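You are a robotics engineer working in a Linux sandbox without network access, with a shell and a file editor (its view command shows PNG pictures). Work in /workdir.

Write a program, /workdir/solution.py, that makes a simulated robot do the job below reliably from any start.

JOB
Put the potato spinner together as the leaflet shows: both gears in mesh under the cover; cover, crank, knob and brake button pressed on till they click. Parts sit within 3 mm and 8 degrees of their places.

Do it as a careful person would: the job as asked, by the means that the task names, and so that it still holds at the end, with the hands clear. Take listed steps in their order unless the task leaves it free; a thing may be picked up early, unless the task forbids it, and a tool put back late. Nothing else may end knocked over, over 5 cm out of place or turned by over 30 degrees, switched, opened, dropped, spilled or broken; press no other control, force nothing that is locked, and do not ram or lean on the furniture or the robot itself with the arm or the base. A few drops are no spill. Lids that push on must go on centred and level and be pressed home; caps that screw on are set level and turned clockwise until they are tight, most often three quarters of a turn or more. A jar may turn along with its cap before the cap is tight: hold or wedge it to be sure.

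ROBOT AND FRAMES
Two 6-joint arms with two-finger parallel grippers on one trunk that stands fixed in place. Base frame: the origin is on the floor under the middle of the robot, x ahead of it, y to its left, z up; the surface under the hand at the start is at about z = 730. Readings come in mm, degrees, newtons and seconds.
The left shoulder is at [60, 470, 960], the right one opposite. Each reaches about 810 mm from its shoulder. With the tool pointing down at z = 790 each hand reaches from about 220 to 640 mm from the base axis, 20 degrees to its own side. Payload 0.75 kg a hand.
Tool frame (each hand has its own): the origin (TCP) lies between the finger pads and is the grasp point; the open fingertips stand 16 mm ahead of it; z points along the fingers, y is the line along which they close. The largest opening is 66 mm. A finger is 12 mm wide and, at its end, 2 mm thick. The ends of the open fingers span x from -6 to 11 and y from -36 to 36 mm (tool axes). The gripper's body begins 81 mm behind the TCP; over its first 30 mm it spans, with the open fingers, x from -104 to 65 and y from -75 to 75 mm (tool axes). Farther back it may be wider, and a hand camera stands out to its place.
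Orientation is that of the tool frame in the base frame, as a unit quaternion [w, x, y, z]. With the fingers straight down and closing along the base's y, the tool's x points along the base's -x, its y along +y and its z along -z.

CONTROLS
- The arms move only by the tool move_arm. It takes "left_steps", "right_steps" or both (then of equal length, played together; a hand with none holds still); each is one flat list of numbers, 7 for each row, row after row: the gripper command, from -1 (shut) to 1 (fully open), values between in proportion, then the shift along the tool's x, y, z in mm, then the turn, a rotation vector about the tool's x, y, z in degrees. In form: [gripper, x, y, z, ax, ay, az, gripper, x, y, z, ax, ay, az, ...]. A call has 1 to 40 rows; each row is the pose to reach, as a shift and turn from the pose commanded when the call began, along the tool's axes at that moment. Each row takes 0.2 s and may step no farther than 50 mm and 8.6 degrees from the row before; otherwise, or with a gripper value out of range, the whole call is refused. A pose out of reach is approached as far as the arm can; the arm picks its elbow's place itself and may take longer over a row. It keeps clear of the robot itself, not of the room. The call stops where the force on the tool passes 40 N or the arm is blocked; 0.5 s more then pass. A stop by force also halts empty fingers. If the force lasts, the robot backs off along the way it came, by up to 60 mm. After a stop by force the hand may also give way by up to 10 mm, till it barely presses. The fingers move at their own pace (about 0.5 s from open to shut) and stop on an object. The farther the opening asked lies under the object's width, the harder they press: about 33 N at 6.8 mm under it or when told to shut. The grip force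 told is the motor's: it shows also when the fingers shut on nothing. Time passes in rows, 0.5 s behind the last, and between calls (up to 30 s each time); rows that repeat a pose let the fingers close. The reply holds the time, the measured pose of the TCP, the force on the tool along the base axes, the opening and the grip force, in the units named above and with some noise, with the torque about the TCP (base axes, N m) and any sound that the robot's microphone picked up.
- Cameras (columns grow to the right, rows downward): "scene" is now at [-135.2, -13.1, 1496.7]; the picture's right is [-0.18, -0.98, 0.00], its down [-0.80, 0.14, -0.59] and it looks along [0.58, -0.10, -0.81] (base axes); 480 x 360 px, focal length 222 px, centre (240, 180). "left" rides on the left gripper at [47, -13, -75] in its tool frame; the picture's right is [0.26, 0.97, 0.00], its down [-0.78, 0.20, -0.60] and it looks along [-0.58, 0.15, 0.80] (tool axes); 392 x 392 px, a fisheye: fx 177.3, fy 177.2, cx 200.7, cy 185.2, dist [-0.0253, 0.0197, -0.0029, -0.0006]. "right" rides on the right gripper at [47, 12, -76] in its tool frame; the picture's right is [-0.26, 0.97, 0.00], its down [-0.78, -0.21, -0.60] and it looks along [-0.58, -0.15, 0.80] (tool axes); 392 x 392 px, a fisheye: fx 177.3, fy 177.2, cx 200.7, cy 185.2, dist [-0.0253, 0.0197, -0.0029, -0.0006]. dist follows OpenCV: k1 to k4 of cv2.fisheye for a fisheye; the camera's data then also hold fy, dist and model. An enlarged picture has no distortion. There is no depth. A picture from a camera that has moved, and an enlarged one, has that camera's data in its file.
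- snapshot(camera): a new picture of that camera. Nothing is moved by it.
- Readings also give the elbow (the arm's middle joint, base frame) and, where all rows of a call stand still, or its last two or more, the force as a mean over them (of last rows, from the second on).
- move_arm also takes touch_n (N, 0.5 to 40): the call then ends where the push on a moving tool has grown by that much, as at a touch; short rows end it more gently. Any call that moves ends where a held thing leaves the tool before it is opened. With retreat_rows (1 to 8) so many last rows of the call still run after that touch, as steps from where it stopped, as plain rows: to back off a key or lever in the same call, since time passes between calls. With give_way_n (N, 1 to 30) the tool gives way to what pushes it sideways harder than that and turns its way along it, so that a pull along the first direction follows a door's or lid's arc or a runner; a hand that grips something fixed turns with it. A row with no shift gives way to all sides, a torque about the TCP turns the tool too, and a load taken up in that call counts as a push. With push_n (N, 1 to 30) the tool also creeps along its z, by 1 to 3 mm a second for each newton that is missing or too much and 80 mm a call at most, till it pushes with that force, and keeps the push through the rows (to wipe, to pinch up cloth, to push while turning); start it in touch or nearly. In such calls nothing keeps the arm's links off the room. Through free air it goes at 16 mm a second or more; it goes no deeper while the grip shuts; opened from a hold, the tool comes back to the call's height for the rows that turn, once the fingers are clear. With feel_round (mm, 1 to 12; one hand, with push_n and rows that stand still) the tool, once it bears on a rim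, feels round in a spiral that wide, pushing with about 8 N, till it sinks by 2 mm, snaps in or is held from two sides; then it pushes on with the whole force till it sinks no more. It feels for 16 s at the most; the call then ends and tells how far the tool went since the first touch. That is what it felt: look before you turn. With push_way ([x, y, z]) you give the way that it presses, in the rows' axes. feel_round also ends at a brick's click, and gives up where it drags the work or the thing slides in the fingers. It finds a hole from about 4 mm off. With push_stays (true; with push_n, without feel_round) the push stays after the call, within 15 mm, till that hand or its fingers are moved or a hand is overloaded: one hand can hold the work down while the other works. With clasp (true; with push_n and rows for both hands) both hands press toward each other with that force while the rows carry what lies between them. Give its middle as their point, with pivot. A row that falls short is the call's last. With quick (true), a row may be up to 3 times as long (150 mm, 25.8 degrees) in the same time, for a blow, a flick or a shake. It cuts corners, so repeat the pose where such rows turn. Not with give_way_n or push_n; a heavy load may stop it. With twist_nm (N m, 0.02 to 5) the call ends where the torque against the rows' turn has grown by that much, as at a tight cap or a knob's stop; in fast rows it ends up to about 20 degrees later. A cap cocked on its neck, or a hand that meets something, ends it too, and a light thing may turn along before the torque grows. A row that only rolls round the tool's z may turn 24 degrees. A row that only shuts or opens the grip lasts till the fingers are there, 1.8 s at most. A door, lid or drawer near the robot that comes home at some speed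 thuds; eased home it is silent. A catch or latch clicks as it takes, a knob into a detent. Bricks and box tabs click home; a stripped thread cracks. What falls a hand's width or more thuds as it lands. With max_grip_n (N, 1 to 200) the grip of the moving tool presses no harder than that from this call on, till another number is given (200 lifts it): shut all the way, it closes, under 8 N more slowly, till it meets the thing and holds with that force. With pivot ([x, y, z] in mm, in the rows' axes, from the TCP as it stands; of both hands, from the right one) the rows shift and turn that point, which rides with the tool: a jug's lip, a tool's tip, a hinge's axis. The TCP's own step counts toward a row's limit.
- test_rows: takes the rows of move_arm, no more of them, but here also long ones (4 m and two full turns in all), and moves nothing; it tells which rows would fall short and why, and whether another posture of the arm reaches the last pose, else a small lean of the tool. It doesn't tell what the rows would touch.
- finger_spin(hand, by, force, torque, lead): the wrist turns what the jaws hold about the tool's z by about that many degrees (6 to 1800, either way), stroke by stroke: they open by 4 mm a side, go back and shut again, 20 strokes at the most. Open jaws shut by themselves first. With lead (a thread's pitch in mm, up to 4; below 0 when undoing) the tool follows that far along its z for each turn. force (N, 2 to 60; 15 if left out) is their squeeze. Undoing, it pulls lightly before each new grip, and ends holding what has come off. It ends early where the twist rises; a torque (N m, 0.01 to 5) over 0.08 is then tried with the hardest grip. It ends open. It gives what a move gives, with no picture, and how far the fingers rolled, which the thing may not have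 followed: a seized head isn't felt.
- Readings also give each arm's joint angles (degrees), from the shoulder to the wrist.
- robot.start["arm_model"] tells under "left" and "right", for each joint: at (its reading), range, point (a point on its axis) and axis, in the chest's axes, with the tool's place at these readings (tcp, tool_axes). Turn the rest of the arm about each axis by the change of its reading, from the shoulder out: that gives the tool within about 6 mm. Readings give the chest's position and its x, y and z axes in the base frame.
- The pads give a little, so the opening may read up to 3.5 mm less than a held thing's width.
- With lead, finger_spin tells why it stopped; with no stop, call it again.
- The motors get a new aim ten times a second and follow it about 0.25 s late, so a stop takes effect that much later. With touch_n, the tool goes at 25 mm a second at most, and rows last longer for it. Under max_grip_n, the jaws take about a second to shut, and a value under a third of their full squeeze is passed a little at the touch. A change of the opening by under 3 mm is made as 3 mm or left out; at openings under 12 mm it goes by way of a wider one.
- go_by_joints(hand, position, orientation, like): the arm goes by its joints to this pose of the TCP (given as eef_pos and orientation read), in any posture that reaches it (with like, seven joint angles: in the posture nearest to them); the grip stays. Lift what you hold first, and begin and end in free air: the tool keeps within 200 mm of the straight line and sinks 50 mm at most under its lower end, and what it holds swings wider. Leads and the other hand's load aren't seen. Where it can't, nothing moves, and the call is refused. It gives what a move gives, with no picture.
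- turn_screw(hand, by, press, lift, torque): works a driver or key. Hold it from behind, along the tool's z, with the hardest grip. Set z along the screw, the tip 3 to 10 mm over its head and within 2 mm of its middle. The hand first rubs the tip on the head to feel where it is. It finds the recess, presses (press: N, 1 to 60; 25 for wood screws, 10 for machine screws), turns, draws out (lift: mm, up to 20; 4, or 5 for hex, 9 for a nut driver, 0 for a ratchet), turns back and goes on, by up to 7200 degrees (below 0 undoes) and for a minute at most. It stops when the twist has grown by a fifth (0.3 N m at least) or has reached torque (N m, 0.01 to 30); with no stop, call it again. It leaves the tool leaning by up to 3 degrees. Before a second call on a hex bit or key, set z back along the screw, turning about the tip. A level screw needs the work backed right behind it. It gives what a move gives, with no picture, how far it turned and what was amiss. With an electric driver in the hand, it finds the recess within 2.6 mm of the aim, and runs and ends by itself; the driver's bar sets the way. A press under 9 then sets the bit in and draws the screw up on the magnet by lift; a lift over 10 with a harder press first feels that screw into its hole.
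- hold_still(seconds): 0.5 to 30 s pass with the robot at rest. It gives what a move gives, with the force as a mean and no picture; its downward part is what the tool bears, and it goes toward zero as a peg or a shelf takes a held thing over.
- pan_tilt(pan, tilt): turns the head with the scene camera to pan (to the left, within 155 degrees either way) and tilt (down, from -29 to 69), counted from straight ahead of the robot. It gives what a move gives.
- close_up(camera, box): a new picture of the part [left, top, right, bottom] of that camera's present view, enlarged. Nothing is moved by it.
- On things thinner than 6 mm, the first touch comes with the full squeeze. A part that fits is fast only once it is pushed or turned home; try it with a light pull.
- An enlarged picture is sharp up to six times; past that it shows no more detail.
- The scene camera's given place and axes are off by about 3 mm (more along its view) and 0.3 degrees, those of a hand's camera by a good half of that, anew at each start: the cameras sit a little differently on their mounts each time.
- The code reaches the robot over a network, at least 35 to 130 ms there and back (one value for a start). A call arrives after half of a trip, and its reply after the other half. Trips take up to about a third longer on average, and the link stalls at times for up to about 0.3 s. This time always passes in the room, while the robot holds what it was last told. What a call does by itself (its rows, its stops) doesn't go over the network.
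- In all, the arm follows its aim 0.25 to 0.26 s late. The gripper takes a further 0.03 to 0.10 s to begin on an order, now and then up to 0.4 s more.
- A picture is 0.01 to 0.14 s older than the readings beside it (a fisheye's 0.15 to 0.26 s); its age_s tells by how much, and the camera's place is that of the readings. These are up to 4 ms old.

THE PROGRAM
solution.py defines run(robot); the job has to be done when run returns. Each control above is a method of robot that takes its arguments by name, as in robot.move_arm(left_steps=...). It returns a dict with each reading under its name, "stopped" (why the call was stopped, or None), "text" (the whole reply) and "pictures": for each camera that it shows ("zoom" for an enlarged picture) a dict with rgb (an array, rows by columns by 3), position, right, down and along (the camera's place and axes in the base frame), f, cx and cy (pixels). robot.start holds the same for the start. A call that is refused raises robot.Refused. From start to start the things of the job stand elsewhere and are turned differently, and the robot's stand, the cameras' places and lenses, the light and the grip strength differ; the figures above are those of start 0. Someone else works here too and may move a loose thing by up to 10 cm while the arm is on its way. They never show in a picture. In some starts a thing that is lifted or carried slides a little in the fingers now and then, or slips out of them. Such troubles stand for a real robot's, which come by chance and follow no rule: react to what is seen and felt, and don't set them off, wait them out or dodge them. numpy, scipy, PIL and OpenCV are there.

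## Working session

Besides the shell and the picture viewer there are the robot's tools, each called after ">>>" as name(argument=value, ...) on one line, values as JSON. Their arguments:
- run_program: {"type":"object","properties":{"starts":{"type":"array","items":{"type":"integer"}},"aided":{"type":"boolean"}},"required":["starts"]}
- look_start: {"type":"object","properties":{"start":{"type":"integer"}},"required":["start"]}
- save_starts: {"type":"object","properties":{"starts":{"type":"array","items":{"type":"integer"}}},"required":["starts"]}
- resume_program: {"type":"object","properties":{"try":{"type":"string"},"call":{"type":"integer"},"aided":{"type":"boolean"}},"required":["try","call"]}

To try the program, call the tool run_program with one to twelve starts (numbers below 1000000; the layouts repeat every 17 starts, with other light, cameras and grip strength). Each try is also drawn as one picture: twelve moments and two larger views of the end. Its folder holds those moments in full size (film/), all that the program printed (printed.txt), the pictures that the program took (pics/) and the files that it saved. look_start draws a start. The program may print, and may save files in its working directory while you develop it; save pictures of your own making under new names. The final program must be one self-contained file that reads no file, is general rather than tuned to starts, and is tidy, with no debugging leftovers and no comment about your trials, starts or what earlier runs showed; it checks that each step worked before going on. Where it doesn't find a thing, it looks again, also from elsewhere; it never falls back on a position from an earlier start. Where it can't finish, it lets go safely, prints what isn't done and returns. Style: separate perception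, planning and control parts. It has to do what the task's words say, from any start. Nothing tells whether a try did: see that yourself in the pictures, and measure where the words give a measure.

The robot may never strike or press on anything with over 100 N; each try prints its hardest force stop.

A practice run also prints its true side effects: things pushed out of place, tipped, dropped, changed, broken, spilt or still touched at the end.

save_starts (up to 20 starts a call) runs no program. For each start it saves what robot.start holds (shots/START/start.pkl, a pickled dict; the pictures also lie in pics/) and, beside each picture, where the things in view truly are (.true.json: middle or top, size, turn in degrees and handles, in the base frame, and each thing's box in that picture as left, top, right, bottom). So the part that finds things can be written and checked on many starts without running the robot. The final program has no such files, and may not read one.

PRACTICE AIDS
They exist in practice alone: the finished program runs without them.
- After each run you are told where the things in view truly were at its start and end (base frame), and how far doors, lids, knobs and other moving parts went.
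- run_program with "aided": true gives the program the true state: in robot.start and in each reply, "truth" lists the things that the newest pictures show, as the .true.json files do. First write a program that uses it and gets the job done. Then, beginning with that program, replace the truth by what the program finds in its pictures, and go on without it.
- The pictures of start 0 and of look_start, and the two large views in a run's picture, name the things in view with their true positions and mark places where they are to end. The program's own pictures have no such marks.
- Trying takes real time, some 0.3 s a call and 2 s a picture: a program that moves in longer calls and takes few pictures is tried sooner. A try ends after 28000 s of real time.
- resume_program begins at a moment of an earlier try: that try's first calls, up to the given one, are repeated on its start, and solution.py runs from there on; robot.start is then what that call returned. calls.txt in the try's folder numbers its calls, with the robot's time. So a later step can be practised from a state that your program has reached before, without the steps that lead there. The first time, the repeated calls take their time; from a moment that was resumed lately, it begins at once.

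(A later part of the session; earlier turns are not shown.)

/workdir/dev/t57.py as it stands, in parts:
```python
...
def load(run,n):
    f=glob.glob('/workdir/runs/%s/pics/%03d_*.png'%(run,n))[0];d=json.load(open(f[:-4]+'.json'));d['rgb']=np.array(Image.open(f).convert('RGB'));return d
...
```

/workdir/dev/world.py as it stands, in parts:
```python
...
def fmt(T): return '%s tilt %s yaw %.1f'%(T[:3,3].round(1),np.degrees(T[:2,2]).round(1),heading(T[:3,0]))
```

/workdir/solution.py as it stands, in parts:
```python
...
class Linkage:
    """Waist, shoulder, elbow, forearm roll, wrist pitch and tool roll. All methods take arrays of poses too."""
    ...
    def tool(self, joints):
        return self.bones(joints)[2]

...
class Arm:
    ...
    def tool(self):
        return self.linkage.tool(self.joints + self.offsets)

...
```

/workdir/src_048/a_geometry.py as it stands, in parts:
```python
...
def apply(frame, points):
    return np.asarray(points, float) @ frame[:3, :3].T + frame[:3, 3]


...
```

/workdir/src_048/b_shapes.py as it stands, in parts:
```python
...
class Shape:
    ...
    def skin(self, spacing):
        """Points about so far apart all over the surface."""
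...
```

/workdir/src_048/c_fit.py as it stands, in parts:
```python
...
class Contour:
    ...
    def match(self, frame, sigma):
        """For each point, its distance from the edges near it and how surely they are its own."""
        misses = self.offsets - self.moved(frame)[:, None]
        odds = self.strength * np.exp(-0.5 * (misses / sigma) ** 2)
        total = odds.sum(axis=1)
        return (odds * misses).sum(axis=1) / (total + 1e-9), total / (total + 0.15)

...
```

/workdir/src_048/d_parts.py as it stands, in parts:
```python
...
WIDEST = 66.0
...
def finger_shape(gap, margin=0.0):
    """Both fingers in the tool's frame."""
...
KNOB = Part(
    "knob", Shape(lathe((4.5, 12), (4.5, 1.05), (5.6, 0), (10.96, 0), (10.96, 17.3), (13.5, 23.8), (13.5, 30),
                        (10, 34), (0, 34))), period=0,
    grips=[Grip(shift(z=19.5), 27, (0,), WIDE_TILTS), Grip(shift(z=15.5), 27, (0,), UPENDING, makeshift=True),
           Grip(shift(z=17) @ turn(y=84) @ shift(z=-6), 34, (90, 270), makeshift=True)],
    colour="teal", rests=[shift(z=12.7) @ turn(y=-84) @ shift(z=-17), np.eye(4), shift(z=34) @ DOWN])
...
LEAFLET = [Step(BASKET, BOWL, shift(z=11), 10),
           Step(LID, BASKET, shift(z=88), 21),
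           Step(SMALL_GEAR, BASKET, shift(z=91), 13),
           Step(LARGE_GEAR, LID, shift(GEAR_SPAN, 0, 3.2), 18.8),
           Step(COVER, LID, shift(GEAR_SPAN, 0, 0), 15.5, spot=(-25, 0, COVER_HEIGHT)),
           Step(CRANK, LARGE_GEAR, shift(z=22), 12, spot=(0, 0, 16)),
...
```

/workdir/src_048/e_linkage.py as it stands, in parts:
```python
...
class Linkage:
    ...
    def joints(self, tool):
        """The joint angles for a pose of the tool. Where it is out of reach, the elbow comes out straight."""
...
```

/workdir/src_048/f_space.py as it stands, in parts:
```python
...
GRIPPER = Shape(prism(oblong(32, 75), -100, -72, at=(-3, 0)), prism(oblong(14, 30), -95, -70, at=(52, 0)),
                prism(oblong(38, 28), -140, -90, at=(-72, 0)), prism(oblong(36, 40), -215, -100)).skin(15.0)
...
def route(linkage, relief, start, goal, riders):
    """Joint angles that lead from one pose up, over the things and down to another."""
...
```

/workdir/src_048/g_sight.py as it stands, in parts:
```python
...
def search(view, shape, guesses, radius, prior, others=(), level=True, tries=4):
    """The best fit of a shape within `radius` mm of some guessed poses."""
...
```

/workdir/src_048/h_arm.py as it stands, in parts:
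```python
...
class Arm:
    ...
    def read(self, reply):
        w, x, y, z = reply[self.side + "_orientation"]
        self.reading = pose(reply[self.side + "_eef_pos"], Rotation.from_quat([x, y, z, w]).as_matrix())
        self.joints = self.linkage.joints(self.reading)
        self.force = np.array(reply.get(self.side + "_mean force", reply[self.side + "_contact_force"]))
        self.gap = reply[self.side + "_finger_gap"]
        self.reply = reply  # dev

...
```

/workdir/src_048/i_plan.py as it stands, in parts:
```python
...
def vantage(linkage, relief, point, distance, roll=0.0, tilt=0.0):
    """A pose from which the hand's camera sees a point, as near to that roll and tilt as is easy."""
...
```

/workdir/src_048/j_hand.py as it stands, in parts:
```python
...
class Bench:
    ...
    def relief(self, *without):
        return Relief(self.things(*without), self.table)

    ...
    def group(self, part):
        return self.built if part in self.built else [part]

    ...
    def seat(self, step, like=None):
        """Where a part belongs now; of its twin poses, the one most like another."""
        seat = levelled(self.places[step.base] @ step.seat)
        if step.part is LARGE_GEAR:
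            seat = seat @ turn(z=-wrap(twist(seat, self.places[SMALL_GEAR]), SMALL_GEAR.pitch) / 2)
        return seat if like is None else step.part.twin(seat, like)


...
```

View /workdir/pics/a.png

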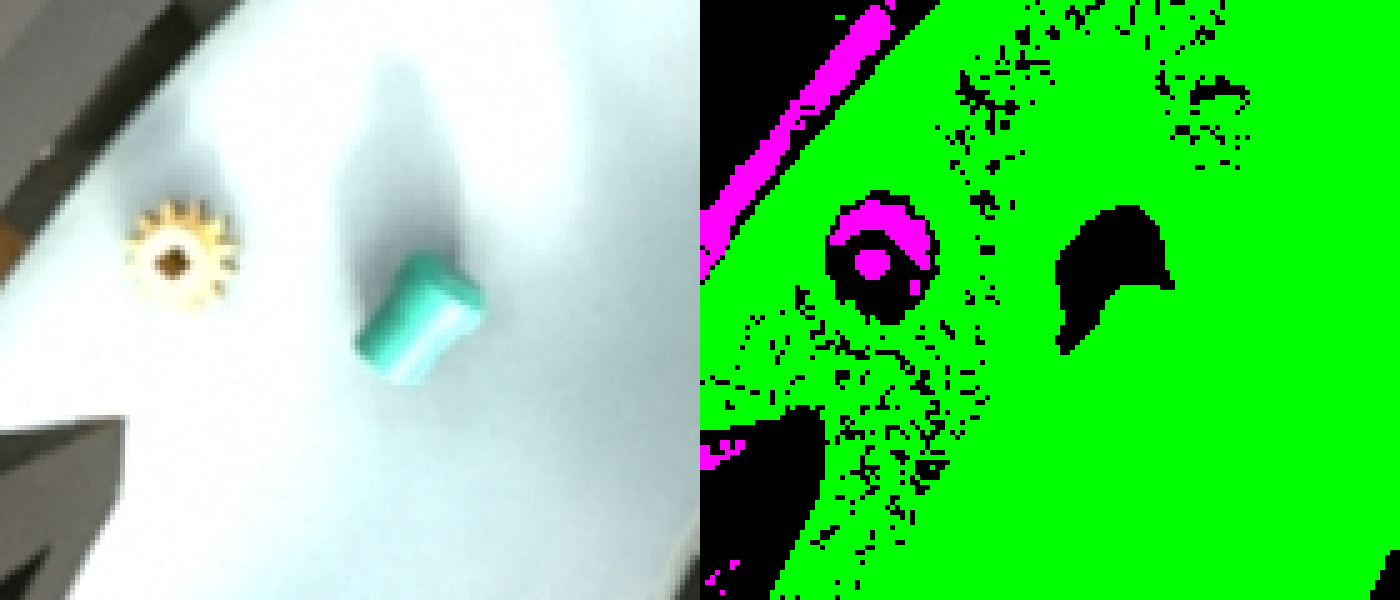

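```bash
cd /workdir; for r in 029 030 031 032 033 034 035 036 037 042 047 048; do ls -d runs/${r}_start* 2>/dev/null | wc -l | tr '\n' ' '; done; echo; cat runs/0{29,30,31,32,33,34,35,36,37,42,47,48}_start*/printed.txt 2>/dev/null | grep -i setback | sort | uniq -c | sort -rn; grep -l "fallen out" runs/0{29,30,31,32,33,34,35,36,37,42,47,48}_start*/printed.txt | tr '\n' ' '
```

```text
3 12 12 1 12 1 1 1 12 12 12 12 
     15 Setback: the knob is nowhere to be seen.
      9 Setback: the bowl is not where it was.
      8 Setback: the small gear is nowhere to be seen.
      8 Setback: the fingers do not get round the crank.
      7 Setback: the large gear is not where it was.
      7 Setback: the crank has fallen out of the fingers.
      6 Setback: there is no way to get hold of the brake button.
      6 Setback: the small gear is not where it was.
      6 Setback: the fingers have no proper hold on the cover.
      6 Setback: the crank is not where it was.
      6 Setback: the crank cannot be made out.
      5 Setback: the brake button has slipped in the fingers.
      4 Setback: the knob is not on its seat.
      4 Setback: the crank sits askew in the fingers.
      4 Setback: the cover is nowhere to be seen.
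      3 Setback: there is no way to get hold of the knob.
      3 Setback: the small gear has fallen out of the fingers.
      3 Setback: the large gear sits askew in the fingers.
      3 Setback: the crank does not go on.
      3 Setback: the cover has fallen out of the fingers.
      3 Setback: the brake button does not click.
      3 Setback: the arm fell short.
      2 Setback: the small gear has slipped in the fingers.
      2 Setback: the lid sits askew in the fingers.
      2 Setback: the lid is not where it was.
      2 Setback: the lid has fallen out of the fingers.
      2 Setback: the knob is not where it was.
      2 Setback: the crank is nowhere to be seen.
      2 Setback: the cover is not where it was.
      2 Setback: the basket is not where it was.
      1 Setback: the lid has slid too far in the fingers.
      1 Setback: the large gear has fallen out of the fingers.
      1 Setback: the knob sits askew in the fingers.
      1 Setback: the knob cannot be moved aside.
      1 Setback: the fingers do not get round the basket.
      1 Setback: the crank has slipped in the fingers.
      1 Setback: the bowl has slipped in the fingers.
      1 Setback: the bowl has slid too far in the fingers.
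      1 Setback: the basket has fallen out of the fingers.
runs/030_start8/printed.txt runs/031_start38/printed.txt runs/033_start107/printed.txt runs/033_start112/printed.txt runs/035_start38/printed.txt runs/037_start120/printed.txt runs/042_start202/printed.txt runs/042_start206/printed.txt runs/042_start207/printed.txt runs/042_start208/printed.txt runs/042_start210/printed.txt runs/048_start221/printed.txt 
```

```bash
cd /workdir; grep -l "fell short" runs/0*/printed.txt; for f in $(grep -l "fell short" runs/0[34]*/out.txt); do echo $f; grep -B4 -m1 "SETBACK.*fell short" $f | cut -c1-260; done; cat runs/048_start223/printed.txt
```

```text
runs/029_start2/printed.txt
runs/036_start38/printed.txt
runs/038_start129/printed.txt
runs/041_start139/printed.txt
runs/048_start223/printed.txt
runs/036_start38/out.txt
   ! 1003 r [ 263. -447. 1027.] F [6. 1. 3.] stops so far: 2, the hardest at 59 N
SETBACK 1003 the arm fell short || bowl [429, -15] y-46 t0 z730 | basket [429, -15] y-70 t0 z740 | lid [430, -16] y-70 t0 z816 | cover [440, -44] y-70 t0 z829 | crank [387, -137] y-141 t90 z725 | knob [364, -433] y73 t84 z725 | brake button [270, -351] y46 t0 
runs/038_start129/out.txt
   OFF crank [425.  111.2 743. ] tilt [-11.5 -56.1] yaw -11.6 truth crank [446, 88] y-12 t90 z725
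   OFF knob [386.3 106.7 742.5] tilt [-34.4 -45.4] yaw 51.3 truth knob [373, 92] y131 t85 z722
SITE [390.  40.] 110.0
MOVE crank right final w8 21.8 [464.4  71.4 747.2] tilt [ 5.7 43.6] yaw -107.5 > [ 374.6 -302.6  761.1] tilt [-31.9 -18.4] yaw -150.0
SETBACK 111 the arm fell short || bowl [591, 114] y83 t0 z730 | basket [566, 357] y178 t0 z730 | lid [540, -123] y93 t0 z730 | small gear [342, -143] y-140 t0 z730 | large gear [421, 238] y-109 t0 z730 | cover [373, 374] y136 t0 z730 | crank [446, 88] y-12 t90
runs/041_start139/out.txt
      . 1104 [-0.3 -0.3 -1.3 -0.4  0.1 -0.3] F [-2. -5.  7.] b 3
      . 1105 [-0.3 -0.4 -1.2 -0.5  0.3 -0.4] F [-1. -2.  8.] b 5
1106 r held knob v200 score 0.81 n 419 [374.6 124.8 868.4] tilt [-0.3 -0.4] yaw -152.8 d [-0.1 -0.3  0.5 -0.1  0.   0. ] gap 25.5
   INSERTED knob [ 1.1  0.2  1.7  0.4 -0.3  0.4]
SETBACK 1116 the arm fell short || bowl [339, 35] y-44 t0 z730 | basket [340, 35] y160 t0 z741 | lid [339, 35] y70 t0 z816 | small gear [339, 35] y160 t0 z832 | large gear [355, 78] y158 t2 z831 | cover [350, 63] y71 t0 z829 | crank [363, 98] y68 t2 z852 | kno
Setback: the bowl is not where it was.
Setback: the arm fell short.
The spinner is together.
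```

```bash
cd /workdir; cat src/e_linkage.py; grep -n "" runs/048_start223/calls.txt | awk -F'[: ]' '{printf "%s:%s:%s ", $2,$3,substr($5,1,1)} END{print ""}' | cut -c1-3800
```

```text
from a_geometry import *
# ============================================================================
# Planning: the arms' kinematics
# ============================================================================


def spun(axis, angles):
    """Rotation matrices about the x, y or z axis (0, 1, 2) for an array of angles."""
    angles = np.radians(angles)
    first, second = (axis + 1) % 3, (axis + 2) % 3
    matrices = np.zeros(np.shape(angles) + (3, 3))
    matrices[..., axis, axis] = 1
    matrices[..., first, first] = matrices[..., second, second] = np.cos(angles)
    matrices[..., second, first], matrices[..., first, second] = np.sin(angles), -np.sin(angles)
    return matrices


class Linkage:
    """Waist, shoulder, elbow, forearm roll, wrist pitch and tool roll. All methods take arrays of poses too."""

    def __init__(self, start, side):
        model = start["arm_model"][side]
        shoulder, elbow, wrist = np.array(model["point"])[[1, 3, 5]]
        self.shoulder = shoulder + start["chest position"]
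        self.upper, self.fore = length(elbow - shoulder), length(wrist - elbow)
        self.hand = length(model["tcp"] - wrist)
        self.crook = model["at"][3] - angle_between(elbow - shoulder, wrist - elbow)

    def bones(self, joints):
        """The elbow, the wrist and the tool's pose."""
        waist, shoulder, elbow, forearm, pitch, roll = np.moveaxis(np.asarray(joints, float), -1, 0)
        swung = spun(2, waist)
        fore = swung @ spun(1, shoulder + elbow)
        elbow = self.shoulder + self.upper * (swung @ spun(1, shoulder + self.crook))[..., 2]
        wrist = elbow + self.fore * fore[..., 2]
        tool = np.zeros(np.shape(waist) + (4, 4))
        tool[..., :3, :3] = fore @ spun(2, forearm) @ spun(1, pitch) @ spun(2, roll)
        tool[..., :3, 3], tool[..., 3, 3] = wrist + self.hand * tool[..., :3, 2], 1
        return elbow, wrist, tool

    def tool(self, joints):
        return self.bones(joints)[2]

    def joints(self, tool):
        """The joint angles for a pose of the tool. Where it is out of reach, the elbow comes out straight."""
        x, y, z = np.moveaxis(tool[..., :3, 3] - self.hand * tool[..., :3, 2] - self.shoulder, -1, 0)
        cosine = (x * x + y * y + z * z - self.upper ** 2 - self.fore ** 2) / (2 * self.upper * self.fore)
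        bend = np.arccos(np.clip(cosine, -1, 1))
        lean = np.arctan2(np.hypot(x, y), z)
        lean = lean - np.arctan2(self.fore * np.sin(bend), self.upper + self.fore * np.cos(bend))
        waist, lean, bend = np.degrees([np.arctan2(y, x), lean, bend])
        rest = np.swapaxes(spun(2, waist) @ spun(1, lean + bend), -1, -2) @ tool[..., :3, :3]
        wrist = np.degrees([np.arctan2(rest[..., 1, 2], rest[..., 0, 2]), np.arccos(np.clip(rest[..., 2, 2], -1, 1)),
                            np.arctan2(rest[..., 2, 1], -rest[..., 2, 0])])
        return np.stack([waist, lean - self.crook, bend + self.crook, *wrist], axis=-1)
1:4.8:m 2:7.5:m 3:7.6:c 4:8.3:c 5:9.2:c 6:10.1:c 7:10.3:c 8:10.5:c 9:10.8:c 10:11.1:c 11:11.5:c 12:12.0:c 13:13.9:c 14:14.8:c 15:15.8:c 16:20.4:m 17:20.5:c 18:24.9:m 19:25.1:c 20:29.9:m 21:32.5:m 22:32.6:c 23:36.8:m 24:37.0:c 25:40.5:m 26:40.6:c 27:44.8:m 28:44.9:c 29:49.6:m 30:49.7:c 31:54.7:m 32:55.9:m 33:59.8:m 34:60.0:c 35:64.4:m 36:64.6:c 37:69.4:m 38:72.5:m 39:72.6:c 40:77.4:m 41:78.5:m 42:78.6:c 43:82.3:m 44:82.4:c 45:85.5:m 46:85.6:c 47:89.7:m 48:89.9:c 49:91.2:m 50:92.0:m 51:92.9:m 52:93.8:m 53:94.8:m 54:96.0:m 55:97.3:m 56:101.9:m 57:103.0:m 58:103.1:c 59:104.6:c 60:104.8:c 61:105.0:c 62:105.2:c 63:105.5:c 64:106.4:c 65:111.8:m 66:113.5:m 67:113.6:c 68:114.5:m 69:115.4:m 70:116.2:m 71:117.1:m 72:118.1:m 73:119.4:m 74:120.7:m 75:125.5:m 76:126.9:m 77:127.0:c 78:129.2:c 79:138.2:m 80:138.4:c 81:139.6:m 82:140.8:m 83:142.1:m 84:143.1:m 85:144.1:m 86:145.2:m 87:146.2:m 88:147.3:m 89:147.4:c 90:148.7:m 91:149.8:m 92:150.8:m 93:151.9:m 94:152.9:m 95:153.9:m 96:155.0:m 97:156.6:m 98:157.5:m 99:158.3:m 100:159.1:m 101:160.2:m 102:161.4:m 103:162.5:m 104:162.6:c 105:167.3:m 106:169.4:m 107:169.5:c 108:170.8:m 109:171.8:m 110:172.9:m 111:173.9:m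 112:175.0:m 113:176.0:m 114:177.1:m 115:178.2:m 116:179.2:m 117:180.3:m 118:181.3:m 119:182.4:m 120:184.2:m 121:185.1:m 122:185.9:m 123:186.9:m 124:188.2:m 125:189.6:m 126:190.4:m 127:191.4:m 128:192.7:m 129:193.9:m 130:197.0:m 131:197.1:c 132:199.2:c 133:204.2:m 134:204.4:s 135:205.9:m 136:207.2:m 137:208.3:m 138:209.4:m 139:210.4:m 140:211.4:m 141:212.5:m 142:212.6:s 143:214.0:m 144:215.0:m 145:216.0:m 146:217.1:m 147:218.1:m 148:219.2:m 149:220.8:m 150:221.8:m 151:222.6:m 152:223.4:m 153:224.5:m 154:225.7:m 155:226.8:m 156:226.9:s 157:230.4:m 158:231.2:m 159:232.1:m 160:232.9:m 161:233.8:m 162:234.8:m 163:236.0:m 164:237.3:m 165:240.5:m 166:241.9:m 167:243.2:m 168:244.2:m 169:245.3:m 170:246.3:m 171:247.4:m 172:248.4:m 173:249.4:m 174:250.5:m 175:251.5:m 176:252.6:m 177:254.4:m 178:255.2:m 179:256.1:m 180:257.1:m 181:258.4:m 182:259.8:m 183:264.3:m 184:264.4:c 185:266.5:c 186:267.4:c 187:269.4:c 188:274.4:m 189:274.5:s 190:276.1:m 191:277.3:m 192:278.4:m 193:279.5:m 194:280.5:m 195:281.6:m 196:282.6:m 197:282.8:s 198:284.1:m 199:285.2:m 200:286.2:m 201:287.2:m 202:288.3:m 203:289.3:m 204:290.3:m 205:292.0:m 206:292.8:m 207:293.6:m 208:294.5:m 209:295.3:m 210:296.4:m 211:297.6:m 212:298.6:m 213:298.8:s 214:302.4:m 215:302.6:s 216:304.1:m 217:305.5:m 218:306.7:m 219:307.8:m 220:308.8:m 221:310.1:m 222:311.1:m 223:312.1:m 224:313.2:m 225:314.2:m 226:315.3:m 227:316.3:m 228:317.5:m 229:318.6:m 230:320.2:m 231:321.1:m 232:321.9:m 233:322.8:m 234:323.8:m 235:325.0:m 236:326.4:m 237:327.3:m 238:328.3:m 239:329.5:m 240:330.8:m 241:335.4:m 242:335.6:c 243:337.6:c 244:343.0:m 245:344.4:m 246:344.6:s 247:347.8:m 248:347.9:s 249:349.4:m 250:350.7:m 251:351.7:m 252:352.7:m 253:353.8:m 254:354.8:m 255:355.9:m 256:356.0:s 257:357.4:m 258:358.4:m 259:359.5:m 260:360.6:m 261:361.6:m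 262:362.6:m 263:364.3:m 264:365.1:m 265:366.2:m 266:367.2:m 267:368.4:m 268:369.6:m 269:369.7:s 270:373.4:m 271:373.6:s 272:375.7:m 273:377.3:m 274:378.8:m 275:380.0:m 276:381.0:m 277:382.1:m 278:383.1:m 279:384.2:m 280:385.2:m 281:386.2:m 282:387.3:m 283:387.4:s 284:388.5:m 285:389.6:m 286:390.6:m 287:391.7:m 288:392.7:m 289:393.7:m 290:394.8:m 291:395.8:m 292:396.9:m 293:397.9:m 294:398.9:m 295:400.0:m 296:401.0:m 297:401.1:s 298:402.2:m 299:403.9:m 300:404.8:m 301:405.6:m 302:406.5:m 303:407.3:m 304:408.4:m 305:409.6:m 306:411.1:m 307:413.1:m 308:413.3:c 309:414.4:m 310:415.2:m 311:416.1:m 312:416.9:m 313:417.7:m 314:418.6:m 315:419.8:m 316:421.2:m 317:422.5:m 318:427.1:m 319:428.4:m 320:428.5:c 321:430.2:c 322:431.0:c 323:436.4:m 324:440.5:m 325:440.6:c 326:445.5:m 327:449.8:m 328:449.9:c 329:451.5:m 330:452.8:m 331:453.
```

```bash
cd /workdir; python - <<'EOF'
import pickle,numpy as np
np.set_printoptions(precision=0,suppress=True,linewidth=170)
for r,a,b in (('041_start139',1112,1121),('038_start129',107,116)):
    for t in pickle.load(open('runs/%s/trace.pkl'%r,'rb')):
        if a<=t[0]<=b:print(t[0],t[1],round(t[2],1),t[3],t[4],t[5],t[7])
EOF
grep -A6 -B3 "SETBACK 1116" runs/041_start139/out.txt | cut -c1-200;  grep -B8 -m1 "fell short" runs/029_start2/out.txt | cut -c1-200
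```

```text
1112 right 1450.5 [366. 120. 909.] [ 72.  46.  68. -72.  44. -84.] [ 4.  8. -4.] [ 0. -1. -0.  1.  0. -1.]
1113 right 1451.8 [366. 117. 917.] [ 72.  45.  68. -70.  45. -86.] [ 2.  5. -5.] [ 0. -1. -1.  1.  0. -1.]
1114 right 1453.2 [366. 116. 934.] [ 72.  43.  67. -68.  46. -89.] [-0.  0. -5.] [ 0. -1. -2.  2.  0. -2.]
1115 right 1457.9 [382.  85. 968.] [ 60.  43.  46.  -5.  65. -57.] [ -7. -14.  -3.] [-0.  1. -1.  1. -0.  0.]
1116 right 1460.9 [368. 103. 984.] [ 55.  46.  38.  21.  70. -38.] [1. 2. 4.] [-0.  1.  0.  1. -0. -0.]
1117 right 1465.5 [ 384. -436. 1034.] [  2.  -8. 104.   7.  84. -11.] [7. 0. 3.] [ 1.  0. -1. -1.  1.  1.]
1118 right 1467.3 [ 319. -489. 1024.] [ -7. -17. 115.   4.  86.  -6.] [ 6. -2.  2.] [ 1.  0. -1. -1.  0.  2.]
1120 left 1472.9 [375. 132. 954.] [ -49.   22.   80.    2.   76. -114.] [-5.  8. -1.] [-1.  0. -1.  0.  0. -1.]
107 right 158.3 [ 318. -485. 1033.] [ -6. -20. 116.   2.  84.  -2.] [ 7. -0.  1.] [ 0. -0. -0. -1.  1.  1.]
110 right 168.9 [483.  16. 901.] [ 39.  43.  67.  45.  44. -55.] [-9. -8.  1.] [-0. -0. -0.  0. -1. -0.]
111 right 171.1 [467.  81. 841.] [ 44.  54.  60.  58.  36. -70.] [-10. -13.  19.] [-0.  2.  1. -0. -0. -0.]
112 right 171.9 [466.  82. 841.] [ 44.  55.  60.  58.  36. -70.] [-10. -10.  11.] [-0.  1.  1.  0. -1. -1.]
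113 right 172.7 [466.  82. 840.] [ 44.  55.  60.  58.  36. -70.] [-2. -3.  9.] [-0.  0.  1.  0. -1. -1.]
114 right 173.5 [466.  82. 840.] [ 45.  55.  60.  59.  35. -71.] [ 0. -1.  7.] [-0.  0.  1. -0. -0. -0.]
115 right 174.3 [466.  82. 840.] [ 45.  55.  60.  58.  36. -71.] [-1. -2.  4.] [-0. -0.  1. -0. -0. -0.]
116 right 175.1 [466.  82. 839.] [ 45.  55.  60.  58.  36. -70.] [6. 5. 1.] [-0. -1.  1.  0. -0. -0.]
      . 1105 [-0.3 -0.4 -1.2 -0.5  0.3 -0.4] F [-1. -2.  8.] b 5
1106 r held knob v200 score 0.81 n 419 [374.6 124.8 868.4] tilt [-0.3 -0.4] yaw -152.8 d [-0.1 -0.3  0.5 -0.1  0.   0. ] gap 25.5
   INSERTED knob [ 1.1  0.2  1.7  0.4 -0.3  0.4]
SETBACK 1116 the arm fell short || bowl [339, 35] y-44 t0 z730 | basket [340, 35] y160 t0 z741 | lid [339, 35] y70 t0 z816 | small gear [339, 35] y160 t0 z832 | large gear [355, 78] y158 t2 z831 | cov
1119 LOOK v201 t 1467 cpu 98
   OFF knob [373.5 124.5 866.7] tilt [ 0. -0.] yaw 71.0 truth knob [373, 122] y-162 t2 z865
MOVE knob left final w27 0.2 [374.  126.  902.2] tilt [-0.  0.] yaw -109.0 > [374.  126.  902.2] tilt [-0.  0.] yaw -109.0
1121 l sight lid v202 score 0.83 n 244 share 0.84 [341.9  37.7 827.3] tilt [0.2 0.3] yaw 70.2 d [-0.8 -0.2 -2.3 -0.2  0.3  0.2]
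      -> [342.   37.6 827.4] tilt [0.2 0.3] yaw 70.2 err [ 1.7  0.5 -0.4 -1.3  1.9 -4.4 -0.3  0.4 -1.6 -0.   0.2 -0. ]
1122 l sight cover v203 score 0.84 n 146 share 0.65 [357.3  80.5 827.5] tilt [0.2 1.3] yaw 72.4 d [-0.3 -0.2  0.4 -0.1 -0.   0.4]
```

```bash
cd /workdir; grep -n -B10 "fell short" runs/041_start139/solution.py; cd dev; python - <<'EOF'
from world import *
from k_job import *
import pickle
st=pickle.load(open('/workdir/shots/0/start.pkl','rb'))
L=Linkage(st,'right');print(L.crook,L.upper,L.fore,L.hand);print(st['arm_model']['right']['range'])
print(L.tool(np.array([55,46,38,21,70,-38.])).round(2))
EOF
```

```text
1467-    def travel(self, tool):
1468-        riders = np.r_[GRIPPER, finger_shape(WIDEST).skin(10.0)]
1469-        if self.load:
1470-            riders = np.r_[riders, apply(self.grasp, self.load.skin)]
1471-        else:
1472-            self.arm.opening = WIDEST
1473-        if not self.arm.follow(route(self.arm.linkage, self.bench.relief(), self.arm.tool, tool, riders)):
1474-            self.check_load()
1475-            raise Setback("the arm met something on its way")
1476-        if length(self.arm.miss(tool)[:3]) > 30:
1477:            raise Setback("the arm fell short")
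11.232451783435955 305.8476418087934 299.99634997779555 199.73797836165258
[[-175.0, 175.0], [-104.0, 70.0], [0.0, 0.0], [2.0, 178.0], [-175.0, 175.0], [-105.0, 126.0], [-175.0, 175.0]]
[[ -0.    -1.    -0.03 373.22]
 [ -0.84  -0.01   0.55  94.3 ]
 [ -0.55   0.02  -0.84 989.67]
 [  0.     0.     0.     1.  ]]
```

```bash
cd /workdir; sed -n '/^def route/,/return up/p' runs/041_start139/solution.py; sed -n '/    def follow/,/return True/p' runs/041_start139/solution.py; sed -n '/    def review/,/bench.built.append/p' runs/041_start139/solution.py; grep -n "^   ! 111[0-9]" runs/041_start139/out.txt; sed -n '1112,1118p' runs/041_start139/calls.txt; ls runs/041_start139/ck*
```

```text
def route(linkage, relief, start, goal, riders):
    """Joint angles that lead from one pose up, over the things and down to another."""
    def climb(tool, height):
        steps = np.linspace(0, max(0.0, height - tool[2, 3]), 5)[1:]
        return [linkage.joints(tool)] + [linkage.joints(within_reach(linkage, raised(tool, step))) for step in steps if step > 0]

    for height in min(start[2, 3], goal[2, 3]) + np.arange(0, 330, 20):
        up, down = climb(start, height), climb(goal, height)[::-1]
        tools = linkage.tool(np.linspace(up[-1], down[0], 24))
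        if relief.clearance(relief.doubtful, tools, riders).min() > 22 or height > 1030:
            break
    return up[1:] + down
    def follow(self, path):
        """Moves smoothly through a list of true joint angles."""
        path = np.array([self.joints, *(np.array(path) - self.offsets)])
        dense = np.concatenate([np.linspace(a, b, 12, endpoint=False) for a, b in zip(path, path[1:])] + [path[-1:]])
        tools = self.linkage.tool(dense)
        steps = np.array([difference(b, a) for a, b in zip(tools, tools[1:])])
        effort = np.max([np.linalg.norm(steps[:, :3], axis=1) / 28, np.linalg.norm(steps[:, 3:], axis=1) / 5,
                         np.abs(np.diff(dense, axis=0)).max(axis=1) / 7], axis=0)
        spent = np.r_[0, np.cumsum(effort + 1e-9)]
        count = int(np.ceil(spent[-1])) + 1
        share = np.linspace(0, 1, count + 1)[1:]
        share -= 0.5 * np.sin(2 * np.pi * share) / (2 * np.pi)
        rows = np.column_stack([np.interp(share * spent[-1], spent, column) for column in dense.T])
        origin = path[0]
        for first in range(0, count, 20):
            chunk = rows[first:first + 20]
            if not self.send(chunk - origin, rests=int(first + 20 >= count)):
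                return False
            origin = chunk[-1]
        self.lag = np.clip(self.lag, -2.5, 2.5)
        return True
    def review(self, hand, step, roll):
        """Tells whether a part is seen on its seat; if so, it counts as built."""
        bench, part = self.bench, step.part
        bench.places[part] = bench.seat(step)
        tool = vantage(hand.arm.linkage, bench.relief(), apply(bench.places[part], part.shape.middle), 65 + 0.5 * part.radius, roll)
        hand.travel(raised(hand.arm.tool, 30) if tool is None else tool)
        bench.built.append(part)
1112 1450.5 s move_arm
1113 1451.8 s move_arm
1114 1453.2 s move_arm
1115 1457.9 s move_arm
1116 1460.9 s move_arm
1117 1465.5 s move_arm
1118 1467.3 s move_arm
runs/041_start139/ck1038.pkl
runs/041_start139/ck1211.pkl
runs/041_start139/ck398.pkl
runs/041_start139/ck510.pkl
runs/041_start139/ck580.pkl
runs/041_start139/ck654.pkl
runs/041_start139/ck934.pkl
```

```bash
cd /workdir/dev; cat > t58.py <<'EOF'
from world import *
from k_job import *
import pickle,d_parts
class U(pickle.Unpickler):
    def persistent_load(s,k): return None if k=='robot' else {p.name:p for p in d_parts.PARTS}[k]
    def find_class(s,m,n):
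        import k_job
        if m=='whole':return getattr(k_job,n)
        return super().find_class(m,n)
if __name__=='__main__':
    job=U(open('/workdir/runs/041_start139/ck1038.pkl','rb')).load();b=job.bench;h=job.hands['right'];L=h.arm.linkage
    b.places[KNOB]=b.seat(LEAFLET[6]);print(b.places[KNOB][:3,3],h.arm.offsets)
    T=vantage(L,b.relief(),apply(b.places[KNOB],KNOB.shape.middle),65+.5*KNOB.radius,-89);print(fmt(T),L.joints(T))
    S=L.tool(np.array([72,43,67,-68,46,-89.])+h.arm.offsets)
    for j in route(L,b.relief(),S,T,np.r_[GRIPPER, finger_shape(WIDEST).skin(10.0)]):print(j.round(),L.tool(j)[:3,3].round())
EOF
python t58.py
```

```text
[371.85 124.88 866.22] [ 1.49 -0.52  0.8  -2.13 -3.19 -0.49]
[371.9  96.  953.3] tilt [ 0.  28.6] yaw -90.0 [ 56.21  47.35  41.4   17.63  66.64 -37.28]
[ 73.  42.  67. -69.  43. -91.] [367. 116. 953.]
[ 73.  41.  66. -67.  44. -93.] [367. 116. 963.]
[ 73.  40.  66. -66.  44. -95.] [367. 116. 973.]
[ 73.  40.  65. -65.  45. -97.] [367. 116. 983.]
[ 56.  45.  39.  17.  70. -36.] [368.  90. 983.]
[ 56.  46.  39.  17.  70. -36.] [369.  92. 976.]
[ 56.  47.  39.  17.  69. -36.] [371.  94. 968.]
[ 56.  47.  40.  17.  68. -37.] [372.  96. 961.]
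[ 56.  47.  41.  18.  67. -37.] [372.  96. 953.]
```

```bash
cd /workdir; cat dev/s_drop.py; echo ------; cat dev/s_lid.py; echo -----; for d in runs/038_start* runs/04[0135]_start*; do echo "== $d: $(grep -c . $d/printed.txt) $(tail -1 $d/printed.txt | cut -c1-90)"; grep -h "DROP" $d/out.txt | cut -c1-100; done
```

```text
import random
rng=random.Random(int(dev.R.start['left_eef_pos'][0]*100+dev.R.start['right_eef_pos'][1]*7))
todo={p.name for p in PARTS[1:] if rng.random()<{CRANK:1,COVER:0.7,BUTTON:0.5,KNOB:0.3,LID:0.3}.get(p,0.1)}
dev.note('   ! TODO',todo)
trav=Hand.travel
def travel(self,tool):
    if self.load and self.load.name in todo:
        part=self.load;todo.discard(part.name);arm=self.arm
        h=rng.uniform(40,100);arm.rise(h)
        t=rng.uniform(-1,1)*{CRANK:30,COVER:30,BUTTON:25,KNOB:20}.get(part,3)
        goal=arm.tool@shift(*FINGERTIP)@turn(y=t)@shift(*-FINGERTIP)
        if np.isfinite(strain(arm.linkage,goal)):arm.follow([arm.linkage.joints(goal)])
        arm.grip(arm.gap+10);arm.grip(0);dev.note('   ! DROPPED',part.name,round(h),round(t))
        self.check_load()
    trav(self,tool)
Hand.travel=travel
_run(dev.R)
------
import random
rng=random.Random(int(dev.R.start['left_eef_pos'][0]*100+dev.R.start['right_eef_pos'][1]*7))
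todo={p.name for p in PARTS[3:] if rng.random()<{CRANK:0.6,COVER:0.5,BUTTON:0.5,KNOB:0.4,LARGE_GEAR:0.4,SMALL_GEAR:0.4}[p]}
dev.note('   ! TODO',todo)
ins=Job.insert
def insert(self,hand,step,like):
    part=step.part
    if part.name in todo:
        todo.discard(part.name);arm=hand.arm;seat=self.bench.seat(step,like)
        d=seat[:2,3]-hand.source[:2,3];o=-unit(d)*rng.uniform(0,45)+[rng.uniform(-8,8),rng.uniform(-8,8)];h=step.entry+rng.uniform(25,55)
        hand.travel(shift(*o)@hand.goal(seat,h))
        arm.grip(arm.gap+10);arm.grip(0);dev.note('   ! DROPPED',part.name,o.round(),round(h))
        hand.check_load()
    ins(self,hand,step,like)
Job.insert=insert
ATTEMPTS=5
_run(dev.R)
-----
== runs/038_start126: 6 The spinner is together.
   ! DROPPED crank 74 16
   ! DROPPED knob 88 -15
   ! DROPPED small gear 55 12
   ! DROPPED cover 68 16
== runs/038_start127: 10 The spinner is together.
   ! DROPPED small gear 95 -22
   ! DROPPED lid 78 0
   ! DROPPED crank 84 3
== runs/038_start128: 12 Not done: the small gear is not on; the large gear is not on; the cover is not on; the cra
   ! DROPPED large gear 91 -24
   ! DROPPED knob 78 19
   ! DROPPED lid 55 0
   ! DROPPED small gear 49 22
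== runs/038_start129: 14 Not done: the small gear is not on; the large gear is not on; the cover is not on; the cra
   ! DROPPED crank 90 23
   ! DROPPED brake button 90 -1
   ! DROPPED lid 54 0
   ! DROPPED small gear 54 20
== runs/038_start130: 4 The spinner is together.
   ! DROPPED crank 52 19
   ! DROPPED small gear 95 -22
   ! DROPPED brake button 45 0
== runs/038_start131: 9 The spinner is together.
   ! DROPPED knob 52 -11
   ! DROPPED basket 76 0
   ! DROPPED small gear 99 7
   ! DROPPED large gear 56 8
   ! DROPPED cover 78 -1
   ! DROPPED crank 93 14
   ! DROPPED brake button 46 -16
== runs/038_start132: 16 Not done: the crank is not on; the knob is not on; the brake button is not on.
   ! DROPPED crank 69 7
   ! DROPPED lid 49 0
   ! DROPPED cover 91 -1
== runs/038_start133: 5 The spinner is together.
   ! DROPPED lid 51 0
   ! DROPPED cover 80 -1
   ! DROPPED crank 79 17
   ! DROPPED brake button 46 -25
== runs/038_start134: 7 The spinner is together.
   ! DROPPED small gear 92 2
   ! DROPPED large gear 52 -1
   ! DROPPED cover 74 -1
   ! DROPPED crank 59 17
   ! DROPPED knob 99 -5
== runs/038_start135: 8 Not done: the basket is not on; the lid is not on; the small gear is not on; the large gea
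   ! DROPPED small gear 83 -21
== runs/040_start132: 1 The spinner is together.
== runs/041_start136: 4 The spinner is together.
   ! DROPPED crank 65 -21
   ! DROPPED knob 42 -4
== runs/041_start137: 15 Not done: the knob is not on; the brake button is not on.
   ! DROPPED knob 95 -10
   ! DROPPED lid 52 1
   ! DROPPED cover 60 -18
   ! DROPPED crank 75 9
== runs/041_start138: 4 The spinner is together.
   ! DROPPED cover 60 22
   ! DROPPED crank 63 -13
   ! DROPPED knob 49 6
== runs/041_start139: 16 Not done: the brake button is not on.
   ! DROPPED crank 67 -16
   ! DROPPED cover 64 -16
   ! DROPPED brake button 89 -3
== runs/041_start140: 10 Not done: the basket is not on; the lid is not on; the small gear is not on; the large gea
   ! DROPPED knob 87 -8
== runs/041_start141: 5 The spinner is together.
   ! DROPPED crank 42 -29
   ! DROPPED lid 42 0
   ! DROPPED cover 45 -28
   ! DROPPED brake button 83 25
== runs/041_start142: 5 The spinner is together.
   ! DROPPED crank 56 -7
   ! DROPPED basket 99 3
   ! DROPPED lid 72 1
   ! DROPPED cover 45 -22
== runs/041_start143: 5 The spinner is together.
   ! DROPPED crank 80 -9
   ! DROPPED lid 72 3
   ! DROPPED cover 56 1
   ! DROPPED brake button 97 23
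== runs/041_start144: 12 Not done: the brake button is not on.
   ! DROPPED cover 76 8
   ! DROPPED crank 84 -27
   ! DROPPED brake button 63 25
== runs/041_start145: 6 The spinner is together.
   ! DROPPED knob 73 5
   ! DROPPED small gear 68 -2
   ! DROPPED cover 92 18
   ! DROPPED crank 100 -6
== runs/043_start114: 21 whole.Stuck: a move was refused: steps must be a list of 7 to 280 entries
== runs/045_start146: 9 Not done: the crank is not on; the knob is not on; the brake button is not on.
   ! DROPPED large gear [13. 38.] 47
   ! DROPPED crank [ 2. 37.] 51
== runs/045_start147: 4 The spinner is together.
   ! DROPPED large gear [-7. -2.] 47
   ! DROPPED cover [-8. 29.] 67
== runs/045_start148: 2 The spinner is together.
== runs/045_start149: 10 Not done: the crank is not on; the knob is not on; the brake button is not on.
   ! DROPPED large gear [18. 38.] 68
   ! DROPPED crank [3. 5.] 52
== runs/045_start150: 8 Not done: the crank is not on; the knob is not on; the brake button is not on.
   ! DROPPED crank [  2. -30.] 39
== runs/045_start151: 9 Not done: the crank is not on; the knob is not on; the brake button is not on.
   ! DROPPED small gear [-32. -22.] 60
   ! DROPPED crank [-40.   1.] 56
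== runs/045_start152: 14 Not done: the crank is not on; the knob is not on; the brake button is not on; the cover w
   ! DROPPED small gear [  3. -19.] 38
   ! DROPPED large gear [-9. 43.] 73
   ! DROPPED cover [-8. 49.] 54
   ! DROPPED crank [-2. -6.] 63
== runs/045_start153: 5 The spinner is together.
   ! DROPPED crank [-18.  15.] 47
   ! DROPPED brake button [-3. -3.] 48
== runs/045_start154: 8 Not done: the small gear is not on; the large gear is not on; the cover is not on; the cra
== runs/045_start155: 9 Not done: the crank is not on; the knob is not on; the brake button is not on.
   ! DROPPED large gear [-34.   2.] 61
   ! DROPPED cover [-24.  21.] 50
   ! DROPPED crank [-12. -21.] 55
```

```bash
cd /workdir; python - <<'EOF'
import glob,re
# landing poses after every fall with truth logs
for f in sorted(glob.glob('runs/0[34]*_start*/out.txt')):
    L=open(f).read().split('\n')
    for i,l in enumerate(L):
        m=re.match(r'SETBACK (\d+) the (.*) has fallen',l)
        if m:
            p=m.group(2);land=''
            for k in L[i+1:i+60]:
                if k.startswith('SETBACK') or k.startswith('   REVIEW') :break
                mm=re.search(r'(MISSING|OFF) '+p+r'.*?'+p+r' (\[[^\]]*\] y\S+ t\S+ z\S+)',k)
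                if mm:land=mm.group(1)+' '+mm.group(2);break
            pre=re.search(p+r' (\[[^\]]*\] y\S+ t\S+ z\S+)',l.split('||')[1])
            print(f[5:-8],m.group(1),p,'|',pre and pre.group(1),'|',land)
EOF
```

```text
030_start8 610 cover | [328, 289] y92 t0 z730 | 
031_start38 275 lid | [440, -324] y180 t0 z730 | 
031_start38 643 crank | [255, -320] y-11 t90 z725 | MISSING [255, -320] y-11 t90 z725
033_start107 133 crank | [502, -49] y-151 t0 z730 | 
033_start107 221 crank | [385, -24] y-20 t0 z730 | 
033_start107 864 crank | [445, 194] y-123 t0 z730 | 
033_start112 749 crank | [395, 277] y-5 t0 z730 | 
035_start38 735 crank | [388, -212] y17 t0 z730 | 
037_start120 584 cover | [431, 247] y-52 t0 z730 | 
038_start126 145 crank | [317, -114] y-44 t0 z730 | 
038_start126 262 knob | [297, -213] y132 t85 z722 | OFF [297, -213] y132 t85 z722
038_start126 540 small gear | [583, 203] y133 t0 z730 | 
038_start126 732 cover | [384, 267] y125 t0 z730 | 
038_start127 94 small gear | [276, 106] y-78 t0 z730 | 
038_start127 428 lid | [595, -160] y-88 t0 z730 | 
038_start127 844 crank | [415, -183] y-23 t0 z730 | 
038_start128 104 large gear | [291, 66] y-55 t0 z730 | 
038_start128 196 knob | [314, 93] y-2 t83 z724 | OFF [314, 93] y-2 t83 z724
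038_start128 442 lid | [530, -190] y-90 t0 z730 | 
038_start128 569 small gear | [336, -308] y-39 t180 z730 | OFF [336, -308] y-39 t180 z730
038_start129 101 crank | [446, 88] y-12 t90 z725 | OFF [446, 88] y-12 t90 z725
038_start129 274 brake button | [443, 27] y179 t180 z730 | OFF [443, 27] y179 t180 z730
038_start129 451 lid | [543, -121] y93 t0 z730 | 
038_start129 673 small gear | [380, -95] y70 t180 z730 | OFF [380, -95] y70 t180 z730
038_start130 140 crank | [311, -79] y-119 t0 z730 | 
038_start130 433 small gear | [327, -188] y7 t0 z730 | 
038_start130 1050 brake button | [531, -287] y137 t180 z730 | OFF [531, -287] y137 t180 z730
038_start131 93 knob | [350, 45] y171 t85 z722 | OFF [350, 45] y171 t85 z722
038_start131 249 basket | [530, 284] y-173 t0 z730 | 
038_start131 433 small gear | [251, 88] y13 t0 z730 | 
038_start131 572 large gear | [272, 230] y-76 t0 z730 | 
038_start131 688 cover | [278, 347] y-145 t0 z730 | 
038_start131 839 crank | [282, -197] y99 t0 z730 | 
038_start131 1141 brake button | [322, 127] y28 t0 z730 | 
038_start132 191 crank | [409, -128] y99 t90 z725 | OFF [409, -128] y99 t90 z725
038_start132 383 lid | [578, -229] y93 t0 z730 | 
038_start132 994 cover | [388, 270] y12 t0 z730 | 
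038_start133 327 lid | [595, -215] y-103 t0 z730 | 
038_start133 638 cover | [395, 277] y165 t0 z730 | 
038_start133 786 crank | [390, -305] y-4 t90 z725 | OFF [390, -305] y-4 t90 z725
038_start133 1096 brake button | [360, -87] y162 t180 z730 | OFF [360, -87] y162 t180 z730
038_start134 329 small gear | [245, -51] y13 t0 z730 | 
038_start134 525 large gear | [304, 133] y-93 t0 z730 | 
038_start134 634 cover | [339, 295] y161 t0 z730 | 
038_start134 835 crank | [322, 9] y149 t0 z730 | 
038_start134 989 knob | [281, -176] y132 t84 z725 | OFF [281, -176] y132 t84 z725
038_start135 90 small gear | [351, -92] y-140 t180 z730 | MISSING [351, -92] y-140 t180 z730
041_start136 155 crank | [328, -9] y75 t0 z730 | 
041_start136 858 knob | [265, -216] y76 t84 z725 | OFF [265, -216] y76 t84 z725
041_start137 181 knob | [197, 28] y-160 t84 z725 | MISSING [197, 28] y-160 t84 z725
041_start137 360 lid | [416, -135] y107 t0 z730 | 
041_start137 603 cover | [283, 399] y-144 t0 z730 | 
041_start137 745 crank | [302, -153] y53 t0 z730 | 
041_start138 490 cover | [276, 210] y-81 t0 z730 | 
041_start138 650 crank | [333, -125] y18 t0 z730 | 
041_start138 844 knob | [301, 70] y0 t85 z722 | OFF [301, 70] y0 t85 z722
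041_start139 201 crank | [343, -88] y156 t90 z725 | MISSING [343, -88] y156 t90 z725
041_start139 435 lid | [461, -143] y-97 t0 z730 | 
041_start139 688 cover | [284, 268] y126 t1 z730 | 
041_start139 724 cover | [298, 246] y129 t2 z729 | 
041_start139 1252 brake button | [347, 286] y93 t180 z730 | OFF [347, 286] y93 t180 z730
041_start140 96 knob | [166, 29] y-63 t0 z46 | MISSING [166, 29] y-63 t0 z46
041_start141 134 crank | [492, -66] y-152 t0 z730 | 
041_start141 374 lid | [662, -152] y-91 t0 z730 | 
041_start141 653 cover | [462, 295] y102 t0 z730 | 
041_start141 1023 brake button | [532, -123] y92 t180 z730 | OFF [532, -123] y92 t180 z730
041_start142 141 crank | [344, -67] y147 t0 z730 | 
041_start142 289 basket | [506, 299] y-118 t0 z730 | 
041_start142 402 lid | [489, -194] y1 t0 z730 | 
041_start142 665 cover | [319, 244] y-72 t0 z730 | 
041_start143 148 crank | [322, -133] y-52 t0 z730 | 
041_start143 463 lid | [542, -172] y-167 t0 z730 | 
041_start143 722 cover | [375, 265] y129 t0 z730 | 
041_start143 1090 brake button | [306, 182] y6 t90 z728 | OFF [306, 182] y6 t90 z728
041_start144 546 cover | [326, 302] y86 t0 z730 | 
041_start144 722 crank | [390, -137] y58 t0 z730 | 
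041_start144 1051 brake button | [156, 56] y10 t180 z46 | MISSING [156, 56] y10 t180 z46
041_start145 92 knob | [378, 133] y-58 t84 z722 | OFF [378, 133] y-58 t84 z722
041_start145 388 small gear | [317, -328] y-16 t0 z730 | 
041_start145 578 cover | [310, 298] y-154 t0 z730 | 
041_start145 617 cover | [318, 317] y-141 t0 z730 | 
041_start145 775 crank | [340, -115] y-53 t0 z730 | 
045_start146 534 large gear | [382, 118] y29 t0 z828 | MISSING [382, 118] y29 t0 z828
045_start146 801 crank | [91, 253] y66 t90 z-5 | MISSING [91, 253] y66 t90 z-5
045_start147 473 large gear | [362, 114] y-142 t3 z828 | MISSING [362, 114] y-142 t3 z828
045_start147 630 cover | [366, 98] y26 t16 z826 | MISSING [366, 98] y26 t16 z826
045_start149 556 large gear | [372, 41] y79 t3 z828 | MISSING [372, 41] y79 t3 z828
045_start149 913 crank | [266, 59] y32 t0 z0 | MISSING [266, 59] y32 t0 z0
045_start150 779 crank | [649, -23] y26 t168 z718 | MISSING [649, -23] y26 t168 z718
045_start151 298 small gear | [427, -18] y102 t0 z828 | MISSING [427, -18] y102 t0 z828
045_start151 669 crank | [-115, 255] y-54 t0 z0 | MISSING [-115, 255] y-54 t0 z0
045_start152 511 small gear | [403, 23] y-48 t8 z828 | OFF [403, 23] y-48 t8 z828
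045_start152 650 large gear | [415, 126] y52 t0 z828 | MISSING [415, 126] y52 t0 z828
045_start152 765 cover | [442, 237] y-73 t180 z730 | OFF [442, 237] y-73 t180 z730
045_start152 1116 crank | [437, 88] y51 t10 z857 | MISSING [437, 89] y51 t10 z857
045_start153 710 crank | [357, 195] y177 t90 z725 | OFF [357, 195] y177 t90 z725
045_start153 995 brake button | [510, -39] y-80 t30 z826 | MISSING [510, -39] y-80 t30 z826
045_start155 426 large gear | [423, 60] y-96 t3 z828 | MISSING [423, 60] y-96 t3 z828
045_start155 536 cover | [436, 50] y66 t17 z826 | MISSING [436, 50] y66 t17 z826
045_start155 737 crank | [438, 66] y86 t0 z853 | MISSING [438, 66] y86 t0 z853
```

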